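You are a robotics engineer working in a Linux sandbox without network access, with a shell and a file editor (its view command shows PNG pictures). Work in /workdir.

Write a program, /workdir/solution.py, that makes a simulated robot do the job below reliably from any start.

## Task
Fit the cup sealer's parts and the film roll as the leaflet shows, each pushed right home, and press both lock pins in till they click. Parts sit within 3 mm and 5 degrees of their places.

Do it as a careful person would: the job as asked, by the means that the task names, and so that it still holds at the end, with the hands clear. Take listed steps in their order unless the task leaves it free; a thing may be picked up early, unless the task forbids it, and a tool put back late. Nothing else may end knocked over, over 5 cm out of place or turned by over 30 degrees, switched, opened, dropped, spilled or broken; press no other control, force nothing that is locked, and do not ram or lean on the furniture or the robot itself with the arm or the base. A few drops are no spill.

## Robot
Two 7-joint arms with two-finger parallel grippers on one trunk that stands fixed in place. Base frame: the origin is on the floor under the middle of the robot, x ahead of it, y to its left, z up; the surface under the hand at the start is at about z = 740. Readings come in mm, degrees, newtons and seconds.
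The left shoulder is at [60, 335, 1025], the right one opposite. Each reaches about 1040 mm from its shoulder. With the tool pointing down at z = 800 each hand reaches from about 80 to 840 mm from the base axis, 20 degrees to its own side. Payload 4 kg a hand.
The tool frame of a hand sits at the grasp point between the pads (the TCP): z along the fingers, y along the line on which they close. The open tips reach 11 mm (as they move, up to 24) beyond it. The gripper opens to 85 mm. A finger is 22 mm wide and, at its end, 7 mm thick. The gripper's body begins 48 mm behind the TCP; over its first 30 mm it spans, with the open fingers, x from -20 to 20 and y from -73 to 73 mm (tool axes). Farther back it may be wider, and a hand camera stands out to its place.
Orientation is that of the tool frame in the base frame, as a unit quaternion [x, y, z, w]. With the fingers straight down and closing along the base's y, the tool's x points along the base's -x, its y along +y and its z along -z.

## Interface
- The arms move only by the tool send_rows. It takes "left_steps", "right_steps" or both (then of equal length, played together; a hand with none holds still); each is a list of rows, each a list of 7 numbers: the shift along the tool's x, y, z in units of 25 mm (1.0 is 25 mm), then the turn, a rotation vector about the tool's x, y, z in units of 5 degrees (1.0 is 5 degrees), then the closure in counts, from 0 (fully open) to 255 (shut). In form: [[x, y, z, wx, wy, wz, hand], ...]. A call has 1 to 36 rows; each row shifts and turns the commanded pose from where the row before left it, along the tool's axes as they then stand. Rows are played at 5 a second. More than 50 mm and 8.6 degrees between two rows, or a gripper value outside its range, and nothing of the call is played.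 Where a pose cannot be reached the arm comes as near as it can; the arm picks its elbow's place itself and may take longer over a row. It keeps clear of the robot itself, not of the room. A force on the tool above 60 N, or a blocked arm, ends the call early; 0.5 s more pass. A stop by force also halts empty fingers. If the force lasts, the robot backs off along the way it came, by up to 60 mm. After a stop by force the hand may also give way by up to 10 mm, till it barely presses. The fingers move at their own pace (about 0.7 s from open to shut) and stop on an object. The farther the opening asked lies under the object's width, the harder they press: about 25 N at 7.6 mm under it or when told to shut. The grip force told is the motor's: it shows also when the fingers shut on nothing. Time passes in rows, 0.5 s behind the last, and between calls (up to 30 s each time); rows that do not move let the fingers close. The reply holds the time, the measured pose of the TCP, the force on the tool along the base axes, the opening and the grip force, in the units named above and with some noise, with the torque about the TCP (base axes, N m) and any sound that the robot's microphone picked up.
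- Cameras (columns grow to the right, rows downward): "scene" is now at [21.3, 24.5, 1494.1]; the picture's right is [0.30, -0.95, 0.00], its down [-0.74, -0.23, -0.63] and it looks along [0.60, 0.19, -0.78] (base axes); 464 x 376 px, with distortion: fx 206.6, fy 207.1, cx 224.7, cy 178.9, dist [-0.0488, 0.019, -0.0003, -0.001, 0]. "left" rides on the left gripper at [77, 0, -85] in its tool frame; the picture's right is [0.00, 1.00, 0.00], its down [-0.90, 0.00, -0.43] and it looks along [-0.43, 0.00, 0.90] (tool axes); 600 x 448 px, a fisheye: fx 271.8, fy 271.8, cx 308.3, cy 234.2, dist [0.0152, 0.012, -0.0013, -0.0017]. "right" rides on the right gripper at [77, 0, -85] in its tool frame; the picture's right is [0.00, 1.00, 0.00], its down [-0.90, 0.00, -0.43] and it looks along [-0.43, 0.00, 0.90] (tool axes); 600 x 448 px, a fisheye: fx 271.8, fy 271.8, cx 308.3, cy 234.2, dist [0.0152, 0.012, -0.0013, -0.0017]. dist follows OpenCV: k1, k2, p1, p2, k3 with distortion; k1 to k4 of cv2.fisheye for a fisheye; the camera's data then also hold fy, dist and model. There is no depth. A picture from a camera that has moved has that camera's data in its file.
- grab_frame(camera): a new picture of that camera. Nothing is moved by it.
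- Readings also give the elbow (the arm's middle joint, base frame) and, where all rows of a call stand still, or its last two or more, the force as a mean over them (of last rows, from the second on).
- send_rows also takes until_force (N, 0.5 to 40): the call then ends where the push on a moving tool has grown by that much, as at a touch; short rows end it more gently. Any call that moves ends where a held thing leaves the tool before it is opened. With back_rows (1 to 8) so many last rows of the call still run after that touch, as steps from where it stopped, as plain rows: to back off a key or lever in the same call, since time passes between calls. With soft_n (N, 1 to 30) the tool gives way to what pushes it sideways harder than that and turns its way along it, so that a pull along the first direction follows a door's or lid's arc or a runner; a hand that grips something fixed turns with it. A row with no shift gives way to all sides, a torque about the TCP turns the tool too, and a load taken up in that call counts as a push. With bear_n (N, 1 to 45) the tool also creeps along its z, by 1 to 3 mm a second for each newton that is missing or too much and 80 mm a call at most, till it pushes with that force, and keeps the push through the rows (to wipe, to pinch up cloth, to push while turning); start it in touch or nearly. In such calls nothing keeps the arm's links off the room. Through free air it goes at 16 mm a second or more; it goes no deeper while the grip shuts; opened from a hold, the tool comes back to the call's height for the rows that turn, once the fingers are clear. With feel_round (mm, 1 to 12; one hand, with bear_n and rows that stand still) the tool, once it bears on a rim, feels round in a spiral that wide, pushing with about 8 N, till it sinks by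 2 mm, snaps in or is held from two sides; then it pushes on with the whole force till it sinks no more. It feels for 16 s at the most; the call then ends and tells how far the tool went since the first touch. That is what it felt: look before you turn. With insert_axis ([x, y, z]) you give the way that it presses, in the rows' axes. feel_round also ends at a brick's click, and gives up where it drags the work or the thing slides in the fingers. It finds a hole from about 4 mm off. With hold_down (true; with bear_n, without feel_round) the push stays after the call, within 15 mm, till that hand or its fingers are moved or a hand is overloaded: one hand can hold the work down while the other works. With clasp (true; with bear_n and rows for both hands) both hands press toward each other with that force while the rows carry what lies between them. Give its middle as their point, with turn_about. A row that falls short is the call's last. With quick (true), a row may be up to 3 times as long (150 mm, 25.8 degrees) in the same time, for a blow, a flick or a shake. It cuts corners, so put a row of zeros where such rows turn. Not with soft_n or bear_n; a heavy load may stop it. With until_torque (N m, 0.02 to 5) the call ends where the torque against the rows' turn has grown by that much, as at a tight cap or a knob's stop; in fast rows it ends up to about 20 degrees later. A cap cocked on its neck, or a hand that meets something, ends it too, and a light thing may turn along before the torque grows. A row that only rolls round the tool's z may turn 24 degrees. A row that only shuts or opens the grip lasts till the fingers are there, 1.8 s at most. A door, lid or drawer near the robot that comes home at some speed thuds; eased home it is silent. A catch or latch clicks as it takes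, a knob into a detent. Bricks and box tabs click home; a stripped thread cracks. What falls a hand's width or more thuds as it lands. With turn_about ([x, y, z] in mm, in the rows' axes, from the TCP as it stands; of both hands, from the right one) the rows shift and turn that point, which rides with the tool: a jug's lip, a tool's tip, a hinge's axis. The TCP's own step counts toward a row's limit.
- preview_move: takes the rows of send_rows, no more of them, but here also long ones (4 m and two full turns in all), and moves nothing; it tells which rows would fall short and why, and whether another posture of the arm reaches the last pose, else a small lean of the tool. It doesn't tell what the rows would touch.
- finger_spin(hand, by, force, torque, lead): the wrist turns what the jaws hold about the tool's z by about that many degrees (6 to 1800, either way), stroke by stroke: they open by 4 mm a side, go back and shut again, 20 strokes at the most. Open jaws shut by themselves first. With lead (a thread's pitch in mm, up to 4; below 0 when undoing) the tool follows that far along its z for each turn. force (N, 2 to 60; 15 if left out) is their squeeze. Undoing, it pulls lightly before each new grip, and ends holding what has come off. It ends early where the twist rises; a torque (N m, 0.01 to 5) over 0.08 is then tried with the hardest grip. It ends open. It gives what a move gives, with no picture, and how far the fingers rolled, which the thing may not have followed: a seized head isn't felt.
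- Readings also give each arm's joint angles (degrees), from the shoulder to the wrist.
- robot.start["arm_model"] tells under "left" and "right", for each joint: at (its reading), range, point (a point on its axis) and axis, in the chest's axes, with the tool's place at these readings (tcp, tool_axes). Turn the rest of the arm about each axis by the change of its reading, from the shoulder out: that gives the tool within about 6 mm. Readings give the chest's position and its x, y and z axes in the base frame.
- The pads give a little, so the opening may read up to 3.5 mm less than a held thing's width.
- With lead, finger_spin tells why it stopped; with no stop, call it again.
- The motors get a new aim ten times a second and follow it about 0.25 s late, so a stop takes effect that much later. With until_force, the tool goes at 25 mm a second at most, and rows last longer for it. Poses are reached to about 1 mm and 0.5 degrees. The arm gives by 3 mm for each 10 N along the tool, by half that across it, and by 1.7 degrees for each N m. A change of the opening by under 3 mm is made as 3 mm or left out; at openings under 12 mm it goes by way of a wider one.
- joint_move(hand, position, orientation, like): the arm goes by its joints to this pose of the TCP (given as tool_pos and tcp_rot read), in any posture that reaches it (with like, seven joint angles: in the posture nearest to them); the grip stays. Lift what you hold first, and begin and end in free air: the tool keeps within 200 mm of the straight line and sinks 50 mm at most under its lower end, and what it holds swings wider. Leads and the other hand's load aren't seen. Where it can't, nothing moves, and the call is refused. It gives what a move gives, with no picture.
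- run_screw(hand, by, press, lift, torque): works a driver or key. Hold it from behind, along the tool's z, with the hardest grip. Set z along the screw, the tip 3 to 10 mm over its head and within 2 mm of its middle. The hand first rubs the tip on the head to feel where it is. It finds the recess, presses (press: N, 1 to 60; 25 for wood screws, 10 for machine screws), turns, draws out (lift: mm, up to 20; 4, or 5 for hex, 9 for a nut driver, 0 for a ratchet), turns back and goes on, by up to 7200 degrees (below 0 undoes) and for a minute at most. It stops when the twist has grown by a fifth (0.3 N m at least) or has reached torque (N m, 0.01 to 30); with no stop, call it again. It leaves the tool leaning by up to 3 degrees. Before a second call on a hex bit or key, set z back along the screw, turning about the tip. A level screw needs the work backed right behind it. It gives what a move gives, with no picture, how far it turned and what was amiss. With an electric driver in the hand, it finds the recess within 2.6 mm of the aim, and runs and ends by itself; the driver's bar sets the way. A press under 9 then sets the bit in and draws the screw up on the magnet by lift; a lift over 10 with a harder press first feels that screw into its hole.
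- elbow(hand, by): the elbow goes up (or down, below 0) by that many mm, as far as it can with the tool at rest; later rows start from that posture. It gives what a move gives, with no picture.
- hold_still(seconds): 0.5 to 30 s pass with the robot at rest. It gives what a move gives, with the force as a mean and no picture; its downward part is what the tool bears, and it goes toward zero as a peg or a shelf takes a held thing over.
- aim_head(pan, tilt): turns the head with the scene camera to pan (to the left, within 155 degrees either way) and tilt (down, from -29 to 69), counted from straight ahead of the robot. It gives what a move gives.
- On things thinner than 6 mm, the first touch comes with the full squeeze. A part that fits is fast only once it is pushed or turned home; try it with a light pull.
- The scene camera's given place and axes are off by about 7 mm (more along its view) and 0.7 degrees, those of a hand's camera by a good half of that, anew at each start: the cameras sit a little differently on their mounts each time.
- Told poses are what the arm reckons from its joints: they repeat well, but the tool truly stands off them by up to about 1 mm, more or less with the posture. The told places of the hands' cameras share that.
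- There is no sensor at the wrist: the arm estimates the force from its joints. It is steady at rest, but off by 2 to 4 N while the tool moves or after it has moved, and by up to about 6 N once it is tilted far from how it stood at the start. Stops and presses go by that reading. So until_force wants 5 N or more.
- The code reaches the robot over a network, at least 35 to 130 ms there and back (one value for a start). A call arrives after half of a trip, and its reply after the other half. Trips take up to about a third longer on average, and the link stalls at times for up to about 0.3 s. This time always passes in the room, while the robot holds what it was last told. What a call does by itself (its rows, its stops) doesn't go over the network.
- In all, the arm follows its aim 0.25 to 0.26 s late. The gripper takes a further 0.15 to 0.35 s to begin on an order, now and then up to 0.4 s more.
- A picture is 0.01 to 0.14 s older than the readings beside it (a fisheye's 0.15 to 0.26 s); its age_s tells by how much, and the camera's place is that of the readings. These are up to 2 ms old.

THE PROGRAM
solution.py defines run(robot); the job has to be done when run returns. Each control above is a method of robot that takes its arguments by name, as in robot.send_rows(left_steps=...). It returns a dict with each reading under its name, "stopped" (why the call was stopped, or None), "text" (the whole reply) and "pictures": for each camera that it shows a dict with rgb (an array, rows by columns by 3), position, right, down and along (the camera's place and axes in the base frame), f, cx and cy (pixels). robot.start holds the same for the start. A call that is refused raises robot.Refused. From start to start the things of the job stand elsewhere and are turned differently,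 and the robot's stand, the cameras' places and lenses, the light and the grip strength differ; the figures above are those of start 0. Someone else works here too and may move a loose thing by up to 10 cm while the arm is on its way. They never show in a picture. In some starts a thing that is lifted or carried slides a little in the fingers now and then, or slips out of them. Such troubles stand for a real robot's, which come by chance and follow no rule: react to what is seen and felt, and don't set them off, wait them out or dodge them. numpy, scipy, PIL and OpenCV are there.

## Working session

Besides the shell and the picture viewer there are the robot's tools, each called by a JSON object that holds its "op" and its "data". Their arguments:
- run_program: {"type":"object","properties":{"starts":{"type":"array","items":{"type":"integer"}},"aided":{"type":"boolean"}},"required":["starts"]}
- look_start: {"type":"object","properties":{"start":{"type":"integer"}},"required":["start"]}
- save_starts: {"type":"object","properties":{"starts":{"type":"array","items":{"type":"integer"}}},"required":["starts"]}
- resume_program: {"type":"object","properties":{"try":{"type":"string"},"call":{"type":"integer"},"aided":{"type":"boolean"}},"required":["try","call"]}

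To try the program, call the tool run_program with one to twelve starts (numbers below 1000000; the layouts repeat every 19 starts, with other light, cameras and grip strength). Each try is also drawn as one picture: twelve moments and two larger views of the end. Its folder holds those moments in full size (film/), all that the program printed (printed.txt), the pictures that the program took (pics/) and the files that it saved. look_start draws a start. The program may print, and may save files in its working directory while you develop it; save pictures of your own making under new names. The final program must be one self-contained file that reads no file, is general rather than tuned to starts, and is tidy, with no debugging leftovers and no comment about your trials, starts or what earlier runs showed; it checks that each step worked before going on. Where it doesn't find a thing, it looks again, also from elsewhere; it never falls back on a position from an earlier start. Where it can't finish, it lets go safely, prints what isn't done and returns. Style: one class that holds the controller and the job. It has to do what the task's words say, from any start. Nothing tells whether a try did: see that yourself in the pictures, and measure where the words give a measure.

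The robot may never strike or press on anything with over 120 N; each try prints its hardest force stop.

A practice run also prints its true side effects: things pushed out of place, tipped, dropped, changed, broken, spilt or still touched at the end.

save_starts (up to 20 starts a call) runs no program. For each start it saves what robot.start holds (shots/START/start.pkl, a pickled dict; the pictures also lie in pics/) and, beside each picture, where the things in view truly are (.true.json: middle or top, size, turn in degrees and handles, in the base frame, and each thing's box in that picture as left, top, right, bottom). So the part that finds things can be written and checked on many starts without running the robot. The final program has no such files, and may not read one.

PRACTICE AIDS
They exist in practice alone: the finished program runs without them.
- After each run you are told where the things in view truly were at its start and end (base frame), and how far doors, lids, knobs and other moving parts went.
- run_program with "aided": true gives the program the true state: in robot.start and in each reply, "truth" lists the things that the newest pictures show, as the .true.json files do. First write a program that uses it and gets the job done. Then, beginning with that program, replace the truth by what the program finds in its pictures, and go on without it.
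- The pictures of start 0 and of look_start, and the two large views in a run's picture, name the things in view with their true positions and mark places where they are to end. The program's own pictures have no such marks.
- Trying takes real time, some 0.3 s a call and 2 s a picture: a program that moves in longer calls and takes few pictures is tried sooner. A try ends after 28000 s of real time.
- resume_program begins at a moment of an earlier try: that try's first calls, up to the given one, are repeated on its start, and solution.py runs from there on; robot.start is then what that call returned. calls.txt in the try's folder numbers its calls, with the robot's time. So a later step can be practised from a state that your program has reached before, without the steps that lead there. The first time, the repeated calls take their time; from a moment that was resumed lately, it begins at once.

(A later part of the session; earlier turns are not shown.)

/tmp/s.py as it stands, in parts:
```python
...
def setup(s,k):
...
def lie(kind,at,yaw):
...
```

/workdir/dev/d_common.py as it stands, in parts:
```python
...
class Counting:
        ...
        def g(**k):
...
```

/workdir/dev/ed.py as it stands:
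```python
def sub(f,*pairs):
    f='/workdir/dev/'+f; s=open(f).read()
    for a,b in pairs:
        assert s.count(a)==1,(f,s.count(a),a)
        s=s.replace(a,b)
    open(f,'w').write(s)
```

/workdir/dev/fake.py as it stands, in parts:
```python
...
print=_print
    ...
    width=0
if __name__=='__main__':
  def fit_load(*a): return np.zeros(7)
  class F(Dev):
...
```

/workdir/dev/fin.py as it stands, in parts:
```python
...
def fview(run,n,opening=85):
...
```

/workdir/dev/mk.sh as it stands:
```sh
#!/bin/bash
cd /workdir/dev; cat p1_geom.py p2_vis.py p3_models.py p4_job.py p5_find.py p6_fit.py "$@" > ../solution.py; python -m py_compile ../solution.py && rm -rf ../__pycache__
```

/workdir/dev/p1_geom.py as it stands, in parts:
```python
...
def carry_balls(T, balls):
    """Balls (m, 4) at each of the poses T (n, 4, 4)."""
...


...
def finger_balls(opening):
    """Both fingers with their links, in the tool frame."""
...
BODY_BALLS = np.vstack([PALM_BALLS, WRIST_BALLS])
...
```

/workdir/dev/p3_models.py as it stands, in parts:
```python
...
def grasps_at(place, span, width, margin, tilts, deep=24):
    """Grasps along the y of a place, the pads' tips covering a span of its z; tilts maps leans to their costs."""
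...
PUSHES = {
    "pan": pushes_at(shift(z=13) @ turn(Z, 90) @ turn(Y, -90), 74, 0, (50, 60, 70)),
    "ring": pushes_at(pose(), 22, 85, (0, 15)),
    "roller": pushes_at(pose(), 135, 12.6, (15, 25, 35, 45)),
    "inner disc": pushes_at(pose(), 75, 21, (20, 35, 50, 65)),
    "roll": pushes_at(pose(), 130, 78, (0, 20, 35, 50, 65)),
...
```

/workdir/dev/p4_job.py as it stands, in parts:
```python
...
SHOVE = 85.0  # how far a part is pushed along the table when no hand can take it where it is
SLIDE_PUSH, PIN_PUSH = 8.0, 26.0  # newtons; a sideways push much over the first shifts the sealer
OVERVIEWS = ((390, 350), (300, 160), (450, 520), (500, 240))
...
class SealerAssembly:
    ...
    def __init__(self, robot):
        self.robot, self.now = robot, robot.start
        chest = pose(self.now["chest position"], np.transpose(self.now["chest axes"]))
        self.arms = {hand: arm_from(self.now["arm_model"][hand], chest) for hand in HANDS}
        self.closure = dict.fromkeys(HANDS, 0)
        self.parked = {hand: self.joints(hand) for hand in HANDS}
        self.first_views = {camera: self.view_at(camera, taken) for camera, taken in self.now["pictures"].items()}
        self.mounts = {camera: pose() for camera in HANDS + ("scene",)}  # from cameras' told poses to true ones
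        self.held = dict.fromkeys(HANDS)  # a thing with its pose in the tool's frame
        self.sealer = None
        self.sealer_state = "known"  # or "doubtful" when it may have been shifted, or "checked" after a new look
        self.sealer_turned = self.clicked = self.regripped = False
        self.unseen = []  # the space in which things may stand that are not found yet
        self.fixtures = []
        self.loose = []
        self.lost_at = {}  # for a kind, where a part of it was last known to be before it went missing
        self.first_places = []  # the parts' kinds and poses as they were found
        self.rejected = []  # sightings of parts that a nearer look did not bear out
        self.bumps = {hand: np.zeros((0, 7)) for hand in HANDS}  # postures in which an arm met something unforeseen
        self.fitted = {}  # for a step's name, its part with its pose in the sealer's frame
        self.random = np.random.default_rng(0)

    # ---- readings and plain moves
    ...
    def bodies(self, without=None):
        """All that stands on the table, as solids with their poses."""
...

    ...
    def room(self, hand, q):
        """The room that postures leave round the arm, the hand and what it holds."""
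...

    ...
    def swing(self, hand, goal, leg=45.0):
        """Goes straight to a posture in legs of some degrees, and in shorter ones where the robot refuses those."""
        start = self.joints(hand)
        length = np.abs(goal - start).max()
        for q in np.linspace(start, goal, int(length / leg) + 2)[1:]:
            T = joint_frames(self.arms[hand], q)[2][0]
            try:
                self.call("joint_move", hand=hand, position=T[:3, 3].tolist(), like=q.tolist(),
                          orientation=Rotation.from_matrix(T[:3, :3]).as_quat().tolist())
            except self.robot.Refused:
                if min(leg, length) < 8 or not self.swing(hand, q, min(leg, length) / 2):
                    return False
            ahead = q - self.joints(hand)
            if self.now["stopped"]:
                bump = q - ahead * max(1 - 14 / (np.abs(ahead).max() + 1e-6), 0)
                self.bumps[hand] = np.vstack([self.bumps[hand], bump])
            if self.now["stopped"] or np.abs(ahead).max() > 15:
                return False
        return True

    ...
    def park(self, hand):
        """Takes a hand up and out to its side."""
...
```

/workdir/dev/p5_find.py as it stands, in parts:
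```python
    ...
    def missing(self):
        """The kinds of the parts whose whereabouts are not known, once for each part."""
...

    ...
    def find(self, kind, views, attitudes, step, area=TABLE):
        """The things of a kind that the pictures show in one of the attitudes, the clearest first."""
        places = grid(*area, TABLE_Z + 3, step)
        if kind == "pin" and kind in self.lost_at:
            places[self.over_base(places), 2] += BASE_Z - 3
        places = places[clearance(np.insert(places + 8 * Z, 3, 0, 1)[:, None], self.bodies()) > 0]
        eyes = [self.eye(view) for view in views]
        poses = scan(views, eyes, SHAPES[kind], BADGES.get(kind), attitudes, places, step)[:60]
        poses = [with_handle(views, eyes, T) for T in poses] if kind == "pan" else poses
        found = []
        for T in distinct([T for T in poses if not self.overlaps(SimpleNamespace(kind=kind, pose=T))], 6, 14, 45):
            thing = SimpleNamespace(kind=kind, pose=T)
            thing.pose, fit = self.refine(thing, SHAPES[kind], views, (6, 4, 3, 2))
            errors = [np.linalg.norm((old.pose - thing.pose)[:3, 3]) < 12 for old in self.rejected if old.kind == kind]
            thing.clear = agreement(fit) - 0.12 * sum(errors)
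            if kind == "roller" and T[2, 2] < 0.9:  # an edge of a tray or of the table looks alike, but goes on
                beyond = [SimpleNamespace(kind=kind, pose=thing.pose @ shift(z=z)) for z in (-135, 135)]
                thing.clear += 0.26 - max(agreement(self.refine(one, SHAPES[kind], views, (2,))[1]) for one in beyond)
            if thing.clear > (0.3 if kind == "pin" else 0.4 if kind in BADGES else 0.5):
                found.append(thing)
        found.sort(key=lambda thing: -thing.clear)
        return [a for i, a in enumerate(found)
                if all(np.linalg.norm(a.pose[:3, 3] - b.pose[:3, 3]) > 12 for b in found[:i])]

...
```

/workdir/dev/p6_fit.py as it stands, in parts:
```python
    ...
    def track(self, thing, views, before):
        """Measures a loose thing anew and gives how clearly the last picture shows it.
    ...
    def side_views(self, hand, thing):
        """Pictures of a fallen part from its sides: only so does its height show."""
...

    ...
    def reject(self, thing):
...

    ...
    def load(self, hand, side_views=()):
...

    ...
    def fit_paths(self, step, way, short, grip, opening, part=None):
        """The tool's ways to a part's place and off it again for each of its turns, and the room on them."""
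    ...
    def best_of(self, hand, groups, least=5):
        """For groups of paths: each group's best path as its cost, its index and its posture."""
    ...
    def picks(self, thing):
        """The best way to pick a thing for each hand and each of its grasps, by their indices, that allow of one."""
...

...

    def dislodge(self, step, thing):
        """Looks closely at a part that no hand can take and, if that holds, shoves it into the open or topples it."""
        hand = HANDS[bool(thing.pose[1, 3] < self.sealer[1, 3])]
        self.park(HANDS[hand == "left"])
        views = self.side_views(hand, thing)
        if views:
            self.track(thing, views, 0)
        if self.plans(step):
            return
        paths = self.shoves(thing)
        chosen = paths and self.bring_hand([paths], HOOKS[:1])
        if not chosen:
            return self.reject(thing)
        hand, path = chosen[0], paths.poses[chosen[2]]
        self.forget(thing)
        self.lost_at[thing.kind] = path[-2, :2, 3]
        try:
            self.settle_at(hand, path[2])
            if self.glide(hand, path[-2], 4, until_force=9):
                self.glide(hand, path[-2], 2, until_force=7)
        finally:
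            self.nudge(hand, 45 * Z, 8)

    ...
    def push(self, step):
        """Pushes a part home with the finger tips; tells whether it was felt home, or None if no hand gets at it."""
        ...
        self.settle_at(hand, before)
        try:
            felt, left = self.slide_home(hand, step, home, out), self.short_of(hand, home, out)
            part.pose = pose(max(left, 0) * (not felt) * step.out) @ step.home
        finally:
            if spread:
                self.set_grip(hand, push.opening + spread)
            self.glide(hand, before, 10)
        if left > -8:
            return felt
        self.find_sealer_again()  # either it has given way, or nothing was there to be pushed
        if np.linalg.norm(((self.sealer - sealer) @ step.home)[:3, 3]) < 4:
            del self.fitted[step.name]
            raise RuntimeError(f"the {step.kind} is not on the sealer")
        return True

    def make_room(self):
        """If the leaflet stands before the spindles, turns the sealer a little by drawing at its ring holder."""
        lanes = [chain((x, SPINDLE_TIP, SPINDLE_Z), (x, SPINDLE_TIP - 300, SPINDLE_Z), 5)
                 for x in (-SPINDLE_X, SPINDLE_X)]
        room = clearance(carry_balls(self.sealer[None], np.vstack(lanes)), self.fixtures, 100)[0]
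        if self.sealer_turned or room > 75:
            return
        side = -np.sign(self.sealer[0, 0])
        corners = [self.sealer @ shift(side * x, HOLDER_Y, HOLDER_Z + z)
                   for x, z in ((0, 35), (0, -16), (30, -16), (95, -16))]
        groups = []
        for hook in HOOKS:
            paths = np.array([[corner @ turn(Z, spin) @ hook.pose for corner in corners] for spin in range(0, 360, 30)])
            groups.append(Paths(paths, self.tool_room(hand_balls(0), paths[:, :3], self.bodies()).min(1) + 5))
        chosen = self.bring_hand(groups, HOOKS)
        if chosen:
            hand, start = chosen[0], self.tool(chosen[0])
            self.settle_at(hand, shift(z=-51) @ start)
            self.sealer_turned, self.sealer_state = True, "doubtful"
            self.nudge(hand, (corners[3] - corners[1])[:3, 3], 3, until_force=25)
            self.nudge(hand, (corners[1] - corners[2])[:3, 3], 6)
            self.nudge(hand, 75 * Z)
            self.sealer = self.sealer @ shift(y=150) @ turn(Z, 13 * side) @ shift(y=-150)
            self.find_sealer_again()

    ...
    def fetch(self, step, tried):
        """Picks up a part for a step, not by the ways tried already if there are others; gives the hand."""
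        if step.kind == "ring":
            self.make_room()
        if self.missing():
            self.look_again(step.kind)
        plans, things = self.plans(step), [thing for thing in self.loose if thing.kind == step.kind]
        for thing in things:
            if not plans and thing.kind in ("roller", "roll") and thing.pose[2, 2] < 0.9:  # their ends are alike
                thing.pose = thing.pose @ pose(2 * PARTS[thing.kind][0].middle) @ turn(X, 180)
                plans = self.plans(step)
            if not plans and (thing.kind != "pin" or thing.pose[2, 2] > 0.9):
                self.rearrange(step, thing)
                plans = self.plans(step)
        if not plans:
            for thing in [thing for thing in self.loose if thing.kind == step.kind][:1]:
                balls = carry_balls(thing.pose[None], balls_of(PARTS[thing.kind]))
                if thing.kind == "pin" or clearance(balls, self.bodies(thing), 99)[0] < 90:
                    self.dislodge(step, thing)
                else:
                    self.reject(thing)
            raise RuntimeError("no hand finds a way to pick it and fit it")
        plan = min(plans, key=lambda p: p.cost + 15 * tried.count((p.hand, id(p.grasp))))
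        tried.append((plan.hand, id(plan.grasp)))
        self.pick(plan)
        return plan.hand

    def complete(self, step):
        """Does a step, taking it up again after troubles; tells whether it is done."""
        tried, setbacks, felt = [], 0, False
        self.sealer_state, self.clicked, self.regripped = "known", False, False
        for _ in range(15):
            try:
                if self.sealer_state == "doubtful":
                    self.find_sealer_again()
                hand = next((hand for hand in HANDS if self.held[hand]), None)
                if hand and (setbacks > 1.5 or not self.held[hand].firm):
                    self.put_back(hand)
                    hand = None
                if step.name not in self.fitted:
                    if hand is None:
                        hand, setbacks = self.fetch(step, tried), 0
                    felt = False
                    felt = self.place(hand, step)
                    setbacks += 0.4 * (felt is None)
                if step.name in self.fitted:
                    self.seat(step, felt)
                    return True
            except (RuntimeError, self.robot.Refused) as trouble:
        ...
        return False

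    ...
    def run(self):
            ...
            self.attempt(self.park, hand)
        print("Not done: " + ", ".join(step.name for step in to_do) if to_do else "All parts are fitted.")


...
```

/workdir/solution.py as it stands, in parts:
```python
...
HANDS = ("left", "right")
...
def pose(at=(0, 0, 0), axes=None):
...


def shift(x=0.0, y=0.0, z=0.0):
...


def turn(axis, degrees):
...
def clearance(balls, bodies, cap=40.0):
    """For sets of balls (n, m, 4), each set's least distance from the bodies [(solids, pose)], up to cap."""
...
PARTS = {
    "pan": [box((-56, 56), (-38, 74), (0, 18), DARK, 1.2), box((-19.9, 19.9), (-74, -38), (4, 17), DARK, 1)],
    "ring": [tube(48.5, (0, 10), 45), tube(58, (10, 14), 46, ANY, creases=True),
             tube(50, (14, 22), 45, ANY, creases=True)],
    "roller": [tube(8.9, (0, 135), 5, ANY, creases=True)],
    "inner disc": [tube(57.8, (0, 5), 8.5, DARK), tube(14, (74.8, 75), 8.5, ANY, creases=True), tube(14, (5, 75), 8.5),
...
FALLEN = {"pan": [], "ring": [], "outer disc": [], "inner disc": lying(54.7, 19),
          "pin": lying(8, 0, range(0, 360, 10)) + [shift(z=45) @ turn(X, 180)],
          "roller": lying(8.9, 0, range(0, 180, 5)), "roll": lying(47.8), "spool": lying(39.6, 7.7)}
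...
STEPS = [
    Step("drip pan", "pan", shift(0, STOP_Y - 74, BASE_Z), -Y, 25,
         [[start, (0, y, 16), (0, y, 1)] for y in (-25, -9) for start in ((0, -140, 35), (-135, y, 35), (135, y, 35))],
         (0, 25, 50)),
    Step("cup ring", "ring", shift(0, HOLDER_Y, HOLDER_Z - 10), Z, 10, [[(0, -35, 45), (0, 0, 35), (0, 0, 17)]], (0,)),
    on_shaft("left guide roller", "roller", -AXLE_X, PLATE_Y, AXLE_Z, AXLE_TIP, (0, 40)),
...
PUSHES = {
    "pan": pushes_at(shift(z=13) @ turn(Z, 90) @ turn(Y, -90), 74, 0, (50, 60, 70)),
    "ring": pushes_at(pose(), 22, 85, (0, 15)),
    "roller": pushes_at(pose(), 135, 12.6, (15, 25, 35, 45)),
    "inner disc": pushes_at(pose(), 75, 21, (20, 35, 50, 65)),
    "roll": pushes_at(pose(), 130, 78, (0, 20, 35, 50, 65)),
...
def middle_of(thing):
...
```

```bash
cd /workdir/dev; export OMP_NUM_THREADS=1 OPENBLAS_NUM_THREADS=1; PYTHONPATH=.:$PYTHONPATH python - <<'E'
from ed import sub
sub('p4_job.py',
('''        self.sealer_turned = self.clicked = self.regripped = False
''','''        self.sealer_turned = self.pan_jogged = self.clicked = self.regripped = False
'''),
('''        self.rejected = []  # sightings of parts that a nearer look did not bear out
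''','''        self.rejected = []  # sightings of parts that a nearer look did not bear out
        self.inspected = None  # the part that was last looked at closely because no hand could take it
'''),
('''        self.fitted = {}  # for a step's name, its part with its pose in the sealer's frame
''','''        self.fitted = {}  # for a step's name, its part with its pose in the sealer's frame
        self.stops = {step.name: [] for step in STEPS}  # how far short of home the pushes on a step's part ended
'''),
('''                self.bumps[hand] = np.vstack([self.bumps[hand], bump])
''','''                self.bumps[hand] = np.vstack([self.bumps[hand], bump])
                if len(self.bumps[hand]) > 2:
                    raise RuntimeError(f"the {hand} arm has met something again")
'''),
('''SLIDE_PUSH, PIN_PUSH =''','''MOST_BUMPS = 5  # an arm that meets unforeseen things this often is not sent out again
SLIDE_PUSH, PIN_PUSH ='''))
sub('p5_find.py',
('''        places = places[clearance(np.insert(places + 8 * Z, 3, 0, 1)[:, None], self.bodies()) > 0]
''','''        if kind in self.lost_at and self.first_places:  # not far beyond the outermost parts the table may end
            sides = [T[1, 3] for _, T in self.first_places]
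            places = places[(min(sides) - 130 < places[:, 1]) & (places[:, 1] < max(sides) + 130)]
        if len(places):
            places = places[clearance(np.insert(places + 8 * Z, 3, 0, 1)[:, None], self.bodies()) > 0]
        if len(places) < 100:
            return []
'''))
sub('p6_fit.py',
('''    def dislodge(self, step, thing):
        """Looks closely at a part that no hand can take and, if that holds, shoves it into the open or topples it."""
        hand = HANDS[bool(thing.pose[1, 3] < self.sealer[1, 3])]
        self.park(HANDS[hand == "left"])
        views = self.side_views(hand, thing)
        if views:
            self.track(thing, views, 0)
        if self.plans(step):
            return
        paths''','''    def inspect(self, thing):
        """Looks closely at a part that no hand can take as it seems to lie."""
        self.inspected, hand = thing, HANDS[bool(thing.pose[1, 3] < self.sealer[1, 3])]
        self.park(HANDS[hand == "left"])
        views = self.side_views(hand, thing)
        if views:
            self.track(thing, views, 0)

    def dislodge(self, thing):
        """Shoves a part that no hand can take into the open, or topples it."""
        paths'''),
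('''        if left > -8:
            return felt
''','''        stops = self.stops[step.name] = self.stops[step.name][-2:] + [left]
        if left > -8:  # stopping again and again at one spot so near home, it is there
            return felt or (step.kind != "pin" and len(stops) == 3 and np.ptp(stops) < 2.5 and abs(left) < 5.5)
'''),
('''            self.sealer_turned, self.sealer_state = True, "doubtful"
''','''            self.sealer_turned, self.pan_jogged, self.sealer_state = True, True, "doubtful"
'''),
('''            self.make_room()
        if self.missing():
''','''            self.make_room()
        if self.pan_jogged and STEPS[0].name in self.fitted:  # it creeps out as the sealer is turned
            self.pan_jogged = not self.push(STEPS[0])
        if self.missing():
'''),
('''                thing.pose = thing.pose @ pose(2 * PARTS[thing.kind][0].middle) @ turn(X, 180)
                plans = self.plans(step)
''','''                was, thing.pose = thing.pose, thing.pose @ pose(2 * PARTS[thing.kind][0].middle) @ turn(X, 180)
                plans = self.plans(step)
                if not plans and not self.picks(thing):
                    thing.pose = was
'''),
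('''                if thing.kind == "pin" or clearance(balls, self.bodies(thing), 99)[0] < 90:
                    self.dislodge(step, thing)
                else:
                    self.reject(thing)
''','''                if thing.kind != "pin" and clearance(balls, self.bodies(thing), 99)[0] > 90:
                    self.reject(thing)
                elif thing is self.inspected:
                    self.dislodge(thing)
                else:
                    self.inspect(thing)
'''),
('''        for _ in range(15):
            try:
''','''        for _ in range(18):
            if max(map(len, self.bumps.values())) >= MOST_BUMPS:
                break
            try:
'''),
('''        print("Not done: " + ", ".join(step.name for step in to_do) if to_do else "All parts are fitted.")
''','''        undone = [step.name for step in to_do] + ["drip pan pushed home again"] * self.pan_jogged
        print("Not done: " + ", ".join(undone) if undone else "All parts are fitted.")
'''))
E
grep -n 'dislodge' d_common.py fake.py; ./mk.sh; grep -n '.\{121,\}' ../solution.py; python -m pyflakes ../solution.py 2>&1 | head
cat > /tmp/pp.py <<'E'
exec(open('/tmp/s.py').read().split("if __name__=='__main__':\n  test")[0])
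for s,k in ((17,1),(0,4),(0,5),(0,6),(0,7)):
    j=setup(s,k); step=STEPS[0]; t0=time.time()
    side=-np.sign(j.sealer[0,0]); j.sealer=j.sealer@shift(y=150)@turn(Z,15*side)@shift(y=-150)
    part,pushes=j.fitted[step.name],PUSHES['pan']
    far=max(0,step.travel-pushes[0].pose[2,3]+15)
    for run_up in (30,10):
        groups=[j.fit_paths(step,[step.out*(far+run_up)],0,p.pose,p.opening,part) for p in pushes]
        print(s,k,run_up,[float(g.room.max().round(1)) for g in groups],{h:[round(float(b[0]),0) for b in j.best_of(h,groups)] for h in HANDS})
E
cat > /tmp/r2.py <<'E'
exec(open('/workdir/dev/fin.py').read())
exec(open('/tmp/s.py').read().split("if __name__=='__main__':\n  test")[0])
R='023_start228'; S,T,m=pickle.load(open('/tmp/r228.pkl','rb')); t0=time.time()
j=setup(0,2); j.sealer=S; j.mounts=m; j.loose=[t for t in j.loose if t.kind!='roller']; j.lost_at={'roller':np.array([720,173])}
print(j.find('roller',[fview(R,459)],FALLEN['roller'],3,((200,400),(-620,-450))))
fo=j.find('roller',[fview(R,n) for n in (392,395,399)],FALLEN['roller'],3,((340,680),(-293,47))); print([(middle_of(t).round().tolist(),round(t.clear,2)) for t in fo],time.time()-t0)
E
timeout 60 python /tmp/r2.py > /tmp/r2.out 2>&1 & timeout 60 python /tmp/pp.py; wait; cat /tmp/r2.out
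cd ../runs; for d in 023_* 022_*; do echo $d $(stat -c %y $d/solution.py | cut -c12-19) $(stat -c %y $d/pics/000_left.png | cut -c12-19) $(stat -c %y $d/film.png | cut -c12-19) $(tail -1 $d/calls.txt); done
```

```text
python3.13: No module named pyflakes
17 1 30 [0.3, -15.3, -4.8, -4.4, -7.6, 1.5] {'left': [inf, inf, inf, inf, inf, inf], 'right': [inf, inf, inf, inf, inf, inf]}
17 1 10 [0.3, -15.3, -6.3, -4.4, 4.3, 1.5] {'left': [inf, inf, inf, inf, inf, inf], 'right': [inf, inf, inf, inf, inf, inf]}
0 4 30 [-23.9, -23.9, -21.9, -21.9, -13.0, -19.0] {'left': [inf, inf, inf, inf, inf, inf], 'right': [inf, inf, inf, inf, inf, inf]}
0 4 10 [-23.9, -23.9, -21.9, -21.9, -13.0, -19.0] {'left': [inf, inf, inf, inf, inf, inf], 'right': [inf, inf, inf, inf, inf, inf]}
0 5 30 [-23.9, -23.9, -21.9, -21.9, -13.0, -19.0] {'left': [inf, inf, inf, inf, inf, inf], 'right': [inf, inf, inf, inf, inf, inf]}
0 5 10 [-23.9, -23.9, -21.9, -21.9, -13.0, -19.0] {'left': [inf, inf, inf, inf, inf, inf], 'right': [inf, inf, inf, inf, inf, inf]}
0 6 30 [9.0, 9.0, 11.2, 11.2, 4.8, 14.3] {'left': [43.0, 47.0, 32.0, 40.0, inf, 31.0], 'right': [inf, inf, inf, inf, inf, inf]}
0 6 10 [9.0, 9.0, 11.2, 11.2, 4.8, 14.3] {'left': [44.0, 47.0, 32.0, 41.0, inf, 32.0], 'right': [inf, inf, inf, inf, inf, inf]}
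0 7 30 [9.0, 9.0, 11.2, 11.2, 4.8, 14.3] {'left': [43.0, 47.0, 32.0, 40.0, inf, 31.0], 'right': [inf, inf, inf, inf, inf, inf]}
0 7 10 [9.0, 9.0, 11.2, 11.2, 4.8, 14.3] {'left': [44.0, 47.0, 32.0, 41.0, inf, 32.0], 'right': [inf, inf, inf, inf, inf, inf]}
[]
[([599.0, -69.0, 751.0], np.float64(0.52))] 15.619240999221802
023_start226 19:23:34 00:00:00 00:00:00 743 1199.1 s joint_move
023_start227 19:22:56 00:00:00 00:00:00 687 1082.0 s joint_move
023_start228 19:22:54 00:00:00 00:00:00 879 1902.5 s joint_move
023_start229 19:22:56 00:00:00 00:00:00 750 1159.4 s joint_move
023_start230 19:23:36 00:00:00 00:00:00 704 1122.3 s joint_move
023_start231 19:22:56 00:00:00 00:00:00 682 1027.2 s joint_move
023_start232 19:23:36 00:00:00 00:00:00 771 1230.0 s joint_move
023_start256 19:23:31 00:00:00 00:00:00 707 1123.6 s joint_move
022_start221 18:26:46 00:00:00 00:00:00 701 1068.2 s joint_move
022_start222 18:26:46 00:00:00 00:00:00 776 1166.8 s joint_move
022_start223 18:26:07 00:00:00 00:00:00 743 1204.4 s joint_move
022_start224 18:26:07 00:00:00 00:00:00 736 1106.8 s joint_move
022_start225 18:26:07 00:00:00 00:00:00 981 1531.0 s joint_move
022_start237 18:26:08 00:00:00 00:00:00 754 1224.7 s joint_move
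```

```bash
cd /workdir/runs; for d in 023_* 022_* 021_* ; do echo $d $(stat -c %y $d/solution.py $d/calls.txt $d/printed.txt $d $d/pics | cut -c12-19) $(tail -1 $d/calls.txt); done; cd ../dev; export OMP_NUM_THREADS=1 OPENBLAS_NUM_THREADS=1; cat > /tmp/pp.py <<'E'
exec(open('/tmp/s.py').read().split("if __name__=='__main__':\n  test")[0])
for s,k in ((17,4),(17,6),(17,7),(17,9)):
    j=setup(s,k); step=STEPS[0]; t0=time.time()
    side=-np.sign(j.sealer[0,0]); j.sealer=j.sealer@shift(y=150)@turn(Z,15*side)@shift(y=-150)
    part,pushes=j.fitted[step.name],PUSHES['pan']
    far=max(0,step.travel-pushes[0].pose[2,3]+15)
    for run_up in (10,):
        groups=[j.fit_paths(step,[step.out*(far+run_up)],0,p.pose,p.opening,part) for p in pushes]
        print(s,k,run_up,[float(g.room.max().round(1)) for g in groups],{h:[round(float(b[0]),0) for b in j.best_of(h,groups)] for h in HANDS})
E
timeout 20 python /tmp/pp.py
```

```text
023_start226 19:23:34 00:00:00 20:01:26 20:02:23 20:00:40 743 1199.1 s joint_move
023_start227 19:22:56 00:00:00 19:56:43 19:57:48 19:55:49 687 1082.0 s joint_move
023_start228 19:22:54 00:00:00 20:22:48 20:24:02 20:22:12 879 1902.5 s joint_move
023_start229 19:22:56 00:00:00 20:00:57 20:01:59 20:00:03 750 1159.4 s joint_move
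023_start230 19:23:36 00:00:00 19:58:48 19:59:46 19:57:43 704 1122.3 s joint_move
023_start231 19:22:56 00:00:00 19:55:41 19:56:44 19:54:52 682 1027.2 s joint_move
023_start232 19:23:36 00:00:00 20:00:53 20:01:54 20:00:07 771 1230.0 s joint_move
023_start256 19:23:31 00:00:00 19:59:03 19:59:57 19:58:08 707 1123.6 s joint_move
022_start221 18:26:46 00:00:00 19:00:51 19:01:38 19:00:06 701 1068.2 s joint_move
022_start222 18:26:46 00:00:00 19:04:15 19:05:03 19:03:29 776 1166.8 s joint_move
022_start223 18:26:07 00:00:00 19:04:58 19:05:47 19:04:16 743 1204.4 s joint_move
022_start224 18:26:07 00:00:00 19:03:16 19:04:08 19:02:27 736 1106.8 s joint_move
022_start225 18:26:07 00:00:00 19:13:48 19:14:50 19:12:58 981 1531.0 s joint_move
022_start237 18:26:08 00:00:00 19:06:32 19:07:18 19:05:53 754 1224.7 s joint_move
021_start209 15:32:34 00:00:00 17:55:38 17:57:34 17:55:16 1092 2801.4 s joint_move
021_start210 15:32:32 00:00:00 16:19:09 16:20:11 16:18:14 697 1088.3 s joint_move
021_start211 15:33:11 00:00:00 16:38:12 16:39:43 16:37:54 1061 1823.7 s joint_move
021_start212 15:33:56 00:00:00 16:40:48 16:42:19 16:39:58 1122 1771.2 s joint_move
021_start213 15:33:54 00:00:00 16:18:44 16:19:43 16:17:54 680 1112.0 s joint_move
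021_start214 15:33:49 00:00:00 16:19:45 16:20:46 16:18:50 698 1144.3 s joint_move
021_start215 15:33:17 00:00:00 16:18:49 16:19:59 16:17:52 704 1121.3 s joint_move
021_start216 15:32:34 00:00:00 16:24:58 16:25:57 16:24:06 766 1226.0 s joint_move
021_start217 15:33:15 00:00:00 16:22:24 16:23:24 16:21:36 793 1193.8 s joint_move
021_start218 15:33:13 00:00:00 16:25:54 16:26:54 16:25:10 809 1322.3 s joint_move
021_start219 15:32:35 00:00:00 16:18:18 16:19:17 16:17:25 688 1084.6 s joint_move
021_start220 15:33:53 00:00:00 16:26:48 16:27:45 16:26:14 865 1401.2 s joint_move
17 4 10 [0.3, -15.3, -6.3, -4.4, 4.3, 1.5] {'left': [inf, inf, inf, inf, inf, inf], 'right': [inf, inf, inf, inf, inf, inf]}
17 6 10 [9.0, 9.0, 11.2, 11.2, 4.8, 14.3] {'left': [48.0, 51.0, 34.0, 40.0, inf, 36.0], 'right': [inf, inf, inf, inf, inf, inf]}
17 7 10 [9.0, 9.0, 11.2, 11.2, 4.8, 14.3] {'left': [48.0, 51.0, 34.0, 40.0, inf, 36.0], 'right': [inf, inf, inf, inf, inf, inf]}
17 9 10 [9.0, 9.0, 11.2, 11.2, 4.8, 14.3] {'left': [48.0, 51.0, 34.0, 40.0, inf, 36.0], 'right': [inf, inf, inf, inf, inf, inf]}
```

```bash
cd /workdir/dev; export OMP_NUM_THREADS=1 OPENBLAS_NUM_THREADS=1; PYTHONPATH=.:$PYTHONPATH python - <<'E'
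from ed import sub
sub('p3_models.py',('''turn(Y, -90), 74, 0, (50, 60, 70)),
''','''turn(Y, -90), 74, 0, (50, 60, 70))
    + [push for side in (-1, 1)  # with the back of a finger on its front wall, beside the handle
       for push in grasps_at(shift(side * 36, -45.8), (6, 18), 0, 0, {side * 35: 50, side * 50: 55})],
'''))
sub('p6_fit.py',('for _ in range(18):','for _ in range(16):'))
E
./mk.sh; grep -n '.\{121,\}' ../solution.py
cat > /tmp/pp.py <<'E'
exec(open('/tmp/s.py').read().split("if __name__=='__main__':\n  test")[0])
s=int(sys.argv[1])
for a in (12,15):
    j=setup(s,1); step=STEPS[0]; t0=time.time()
    side=-np.sign(j.sealer[0,0]); j.sealer=j.sealer@shift(y=150)@turn(Z,a*side)@shift(y=-150)
    part,pushes=j.fitted[step.name],PUSHES['pan']
    far=max(0,step.travel-pushes[0].pose[2,3]+15)
    for run_up in (30,10):
        groups=[j.fit_paths(step,[step.out*(far+run_up)],0,p.pose,p.opening,part) for p in pushes]
        print(s,a,run_up,[float(g.room.max().round(1)) for g in groups[6:]],{h:[round(float(b[0]),0) for b in j.best_of(h,groups[6:])] for h in HANDS})
if s==0:
  for p in pushes[6:]:
    b=carry_balls(p.pose[None],np.vstack([finger_balls(0),BODY_BALLS]))
    print(p.pose[:3,3].round(1),p.pose[:3,2].round(2),[round(float(clearance(carry_balls(shift(y=-d)[None],b[0]),[(PARTS['pan'],pose())])[0]),1) for d in (0,3,10,25,45)])
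E
timeout 30 python /tmp/pp.py 17 > /tmp/o17 2>&1 & timeout 30 python /tmp/pp.py 0; wait; cat /tmp/o17; grep -n -A14 'def finger_balls' p1_geom.py
```

```text
0 12 30 [3.4, -0.6, -4.0, -29.7, -8.7, -8.7, -3.6, -1.9] {'left': [inf, inf, inf, inf, inf, inf, inf, inf], 'right': [inf, inf, inf, inf, inf, inf, inf, inf]}
0 12 10 [3.4, -0.6, -4.0, -29.7, 0.3, 0.3, 1.0, 10.2] {'left': [inf, inf, inf, inf, inf, inf, inf, inf], 'right': [inf, inf, inf, inf, inf, inf, inf, 57.0]}
0 15 30 [2.9, 1.6, -0.8, -20.9, 2.9, 2.9, -16.6, 2.9] {'left': [inf, inf, inf, inf, inf, inf, inf, inf], 'right': [inf, inf, inf, inf, inf, inf, inf, inf]}
0 15 10 [3.4, 1.6, -0.8, -20.9, 3.4, 3.4, -0.4, 10.2] {'left': [inf, inf, inf, inf, inf, inf, inf, inf], 'right': [inf, inf, inf, inf, inf, inf, inf, 57.0]}
[-44.  -45.8  32.1] [ 0.6 -0.  -0.8] [-2.8, -2.0, 2.8, 2.8, 11.5]
[-44.  -45.8  32.1] [ 0.6 -0.  -0.8] [-2.8, -2.0, 2.8, 2.8, 11.5]
[-45.9 -45.8  30. ] [ 0.8 -0.  -0.6] [-3.5, -2.5, 4.0, 4.0, 12.0]
[-45.9 -45.8  30. ] [ 0.8 -0.  -0.6] [-3.5, -2.5, 4.0, 4.0, 12.0]
[ 44.  -45.8  32.1] [-0.6 -0.  -0.8] [-2.8, -2.0, 2.8, 2.8, 11.5]
[ 44.  -45.8  32.1] [-0.6 -0.  -0.8] [-2.8, -2.0, 2.8, 2.8, 11.5]
[ 45.9 -45.8  30. ] [-0.8 -0.  -0.6] [-3.5, -2.5, 4.0, 4.0, 12.0]
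[ 45.9 -45.8  30. ] [-0.8 -0.  -0.6] [-3.5, -2.5, 4.0, 4.0, 12.0]
17 12 30 [-1.0, -20.4, -29.5, -29.5, 3.4, 3.4, 10.2, 10.2] {'left': [inf, inf, inf, inf, inf, inf, 52.0, 55.0], 'right': [inf, inf, inf, inf, inf, inf, 52.0, 53.0]}
17 12 10 [-1.0, -20.4, -29.5, -29.5, 3.4, 3.4, 10.2, 10.2] {'left': [inf, inf, inf, inf, inf, inf, 52.0, 55.0], 'right': [inf, inf, inf, inf, inf, inf, 53.0, 53.0]}
17 15 30 [3.4, -15.5, -16.6, -28.9, 3.4, 3.4, 10.2, 10.2] {'left': [inf, inf, inf, inf, inf, inf, 52.0, 56.0], 'right': [inf, inf, inf, inf, inf, inf, 53.0, 53.0]}
17 15 10 [3.4, -15.5, -16.6, -28.9, 3.4, 3.4, 10.2, 10.2] {'left': [inf, inf, inf, inf, inf, inf, 51.0, 56.0], 'right': [inf, inf, inf, inf, inf, inf, 53.0, 53.0]}
177:def finger_balls(opening):
178-    """Both fingers with their links, in the tool frame."""
179-    w, tip = opening / 2, finger_tip(opening)
180-    swing = 0.8 * (1 - opening / 85.4)
181-    knuckle = (30.6 + 32.1 * np.cos(swing - 0.19), -83.5 + 32.1 * np.sin(swing - 0.19))
182-    half = [chain((x, w + 3.3, tip - 3.3), (x, w + 3.3, tip - 36), 3.4, 7) for x in (-7.8, 0, 7.8)]
183-    for side in (-1, 1):
184-        half += [chain((side * 4, w + 9, tip - 12), (side * 4, w + 9, tip - 38), 4.6, 9),
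185-                 chain((side * 7, w + 9, tip - 44), (side * 7, w + 17, tip - 47), 6.5, 9),
186-                 chain((side * 12.5, w + 4, tip - 47), (side * 12.5, 13.2, -77.5), 7, 12),
187-                 chain((side * 10, w + 25.5, tip - 52), (side * 10, *knuckle), 7.5, 12)]
188-    half = np.vstack(half + [chain((0, *knuckle), (0, 36, -85), 10, 14)])
189-    return np.vstack([half, half * (1, -1, 1, 1)])
190-
191-
```

```bash
cd /workdir/dev; export OMP_NUM_THREADS=1 OPENBLAS_NUM_THREADS=1; sed -i 's/grasps_at(shift(side \* 36, -45.8), (6, 18)/grasps_at(shift(side * 36, -45.3), (11, 18)/' p3_models.py; ./mk.sh; grep -n '.\{121,\}' ../solution.py; timeout 30 python /tmp/pp.py 17 > /tmp/o17 2>&1 & timeout 30 python /tmp/pp.py 0; wait; cat /tmp/o17; cp ../solution.py bak/solution_025.py; tar czf bak/r025.tgz p1_geom.py p2_vis.py p3_models.py p4_job.py p5_find.py p6_fit.py; diff bak/solution_023.py ../solution.py; cd ..; python -c "import solution"
```

```text
0 12 30 [0.2, 0.2, -2.3, -31.4, 0.2, 0.2, -2.4, -1.2] {'left': [inf, inf, inf, inf, inf, inf, inf, inf], 'right': [inf, inf, inf, inf, inf, inf, inf, inf]}
0 12 10 [0.2, 0.2, -2.3, -31.4, 0.2, 0.2, 2.3, 12.3] {'left': [inf, inf, inf, inf, inf, inf, inf, inf], 'right': [inf, inf, inf, inf, inf, inf, inf, 51.0]}
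0 15 30 [0.2, 0.2, 1.0, -20.9, 0.2, 0.2, -12.0, 2.9] {'left': [inf, inf, inf, inf, inf, inf, inf, inf], 'right': [inf, inf, inf, inf, inf, inf, inf, inf]}
0 15 10 [0.2, 0.2, 1.0, -20.9, 0.2, 0.2, 1.4, 15.2] {'left': [inf, inf, inf, inf, inf, inf, inf, inf], 'right': [inf, inf, inf, inf, inf, inf, inf, 42.0]}
[-42.8 -45.3  37.1] [ 0.6 -0.  -0.8] [0.6, 2.4, 5.3, 5.3, 12.3]
[-42.8 -45.3  37.1] [ 0.6 -0.  -0.8] [0.6, 2.4, 5.3, 5.3, 12.3]
[-46.4 -45.3  35. ] [ 0.8 -0.  -0.6] [0.6, 1.6, 5.7, 8.0, 13.9]
[-46.4 -45.3  35. ] [ 0.8 -0.  -0.6] [0.6, 1.6, 5.7, 8.0, 13.9]
[ 42.8 -45.3  37.1] [-0.6 -0.  -0.8] [0.6, 2.4, 5.3, 5.3, 12.3]
[ 42.8 -45.3  37.1] [-0.6 -0.  -0.8] [0.6, 2.4, 5.3, 5.3, 12.3]
[ 46.4 -45.3  35. ] [-0.8 -0.  -0.6] [0.6, 1.6, 5.7, 8.0, 13.9]
[ 46.4 -45.3  35. ] [-0.8 -0.  -0.6] [0.6, 1.6, 5.7, 8.0, 13.9]
17 12 30 [0.2, -18.4, -28.0, -28.0, 0.2, 0.2, 15.2, 15.2] {'left': [inf, inf, inf, inf, inf, inf, 37.0, 40.0], 'right': [inf, inf, inf, inf, inf, inf, 37.0, 38.0]}
17 12 10 [0.2, -18.4, -28.0, -28.0, 0.2, 0.2, 15.2, 15.2] {'left': [inf, inf, inf, inf, inf, inf, 36.0, 40.0], 'right': [inf, inf, inf, inf, inf, inf, 38.0, 38.0]}
17 15 30 [0.2, -14.6, -14.9, -30.6, 0.2, 0.2, 15.2, 15.2] {'left': [inf, inf, inf, inf, inf, inf, 36.0, 40.0], 'right': [inf, inf, inf, inf, inf, inf, 38.0, 38.0]}
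17 15 10 [0.2, -14.6, -14.9, -30.6, 0.2, 0.2, 15.2, 15.2] {'left': [inf, inf, inf, inf, inf, inf, 36.0, 40.0], 'right': [inf, inf, inf, inf, inf, inf, 38.0, 38.0]}
866c866,868
<     "pan": pushes_at(shift(z=13) @ turn(Z, 90) @ turn(Y, -90), 74, 0, (50, 60, 70)),
---
>     "pan": pushes_at(shift(z=13) @ turn(Z, 90) @ turn(Y, -90), 74, 0, (50, 60, 70))
>     + [push for side in (-1, 1)  # with the back of a finger on its front wall, beside the handle
>        for push in grasps_at(shift(side * 36, -45.3), (11, 18), 0, 0, {side * 35: 50, side * 50: 55})],
927a930
> MOST_BUMPS = 5  # an arm that meets unforeseen things this often is not sent out again
949c952
<         self.sealer_turned = self.clicked = self.regripped = False
---
>         self.sealer_turned = self.pan_jogged = self.clicked = self.regripped = False
955a959
>         self.inspected = None  # the part that was last looked at closely because no hand could take it
957a962
>         self.stops = {step.name: [] for step in STEPS}  # how far short of home the pushes on a step's part ended
1171a1177,1178
>                 if len(self.bumps[hand]) > 2:
>                     raise RuntimeError(f"the {hand} arm has met something again")
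1365c1372,1378
<         places = places[clearance(np.insert(places + 8 * Z, 3, 0, 1)[:, None], self.bodies()) > 0]
---
>         if kind in self.lost_at and self.first_places:  # not far beyond the outermost parts the table may end
>             sides = [T[1, 3] for _, T in self.first_places]
>             places = places[(min(sides) - 130 < places[:, 1]) & (places[:, 1] < max(sides) + 130)]
>         if len(places):
>             places = places[clearance(np.insert(places + 8 * Z, 3, 0, 1)[:, None], self.bodies()) > 0]
>         if len(places) < 100:
>             return []
1681,1683c1694,1696
<     def dislodge(self, step, thing):
<         """Looks closely at a part that no hand can take and, if that holds, shoves it into the open or topples it."""
<         hand = HANDS[bool(thing.pose[1, 3] < self.sealer[1, 3])]
---
>     def inspect(self, thing):
>         """Looks closely at a part that no hand can take as it seems to lie."""
>         self.inspected, hand = thing, HANDS[bool(thing.pose[1, 3] < self.sealer[1, 3])]
1688,1689c1701,1703
<         if self.plans(step):
<             return
---
> 
>     def dislodge(self, thing):
>         """Shoves a part that no hand can take into the open, or topples it."""
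1883,1884c1897,1899
<         if left > -8:
<             return felt
---
>         stops = self.stops[step.name] = self.stops[step.name][-2:] + [left]
>         if left > -8:  # stopping again and again at one spot so near home, it is there
>             return felt or (step.kind != "pin" and len(stops) == 3 and np.ptp(stops) < 2.5 and abs(left) < 5.5)
1909c1924
<             self.sealer_turned, self.sealer_state = True, "doubtful"
---
>             self.sealer_turned, self.pan_jogged, self.sealer_state = True, True, "doubtful"
1929a1945,1946
>         if self.pan_jogged and STEPS[0].name in self.fitted:  # it creeps out as the sealer is turned
>             self.pan_jogged = not self.push(STEPS[0])
1935c1952
<                 thing.pose = thing.pose @ pose(2 * PARTS[thing.kind][0].middle) @ turn(X, 180)
---
>                 was, thing.pose = thing.pose, thing.pose @ pose(2 * PARTS[thing.kind][0].middle) @ turn(X, 180)
1936a1954,1955
>                 if not plans and not self.picks(thing):
>                     thing.pose = was
1943,1945c1962
<                 if thing.kind == "pin" or clearance(balls, self.bodies(thing), 99)[0] < 90:
<                     self.dislodge(step, thing)
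<                 else:
---
>                 if thing.kind != "pin" and clearance(balls, self.bodies(thing), 99)[0] > 90:
1946a1964,1967
>                 elif thing is self.inspected:
>                     self.dislodge(thing)
>                 else:
>                     self.inspect(thing)
1957c1978,1980
<         for _ in range(15):
---
>         for _ in range(16):
>             if max(map(len, self.bumps.values())) >= MOST_BUMPS:
>                 break
2004c2027,2028
<         print("Not done: " + ", ".join(step.name for step in to_do) if to_do else "All parts are fitted.")
---
>         undone = [step.name for step in to_do] + ["drip pan pushed home again"] * self.pan_jogged
>         print("Not done: " + ", ".join(undone) if undone else "All parts are fitted.")
```

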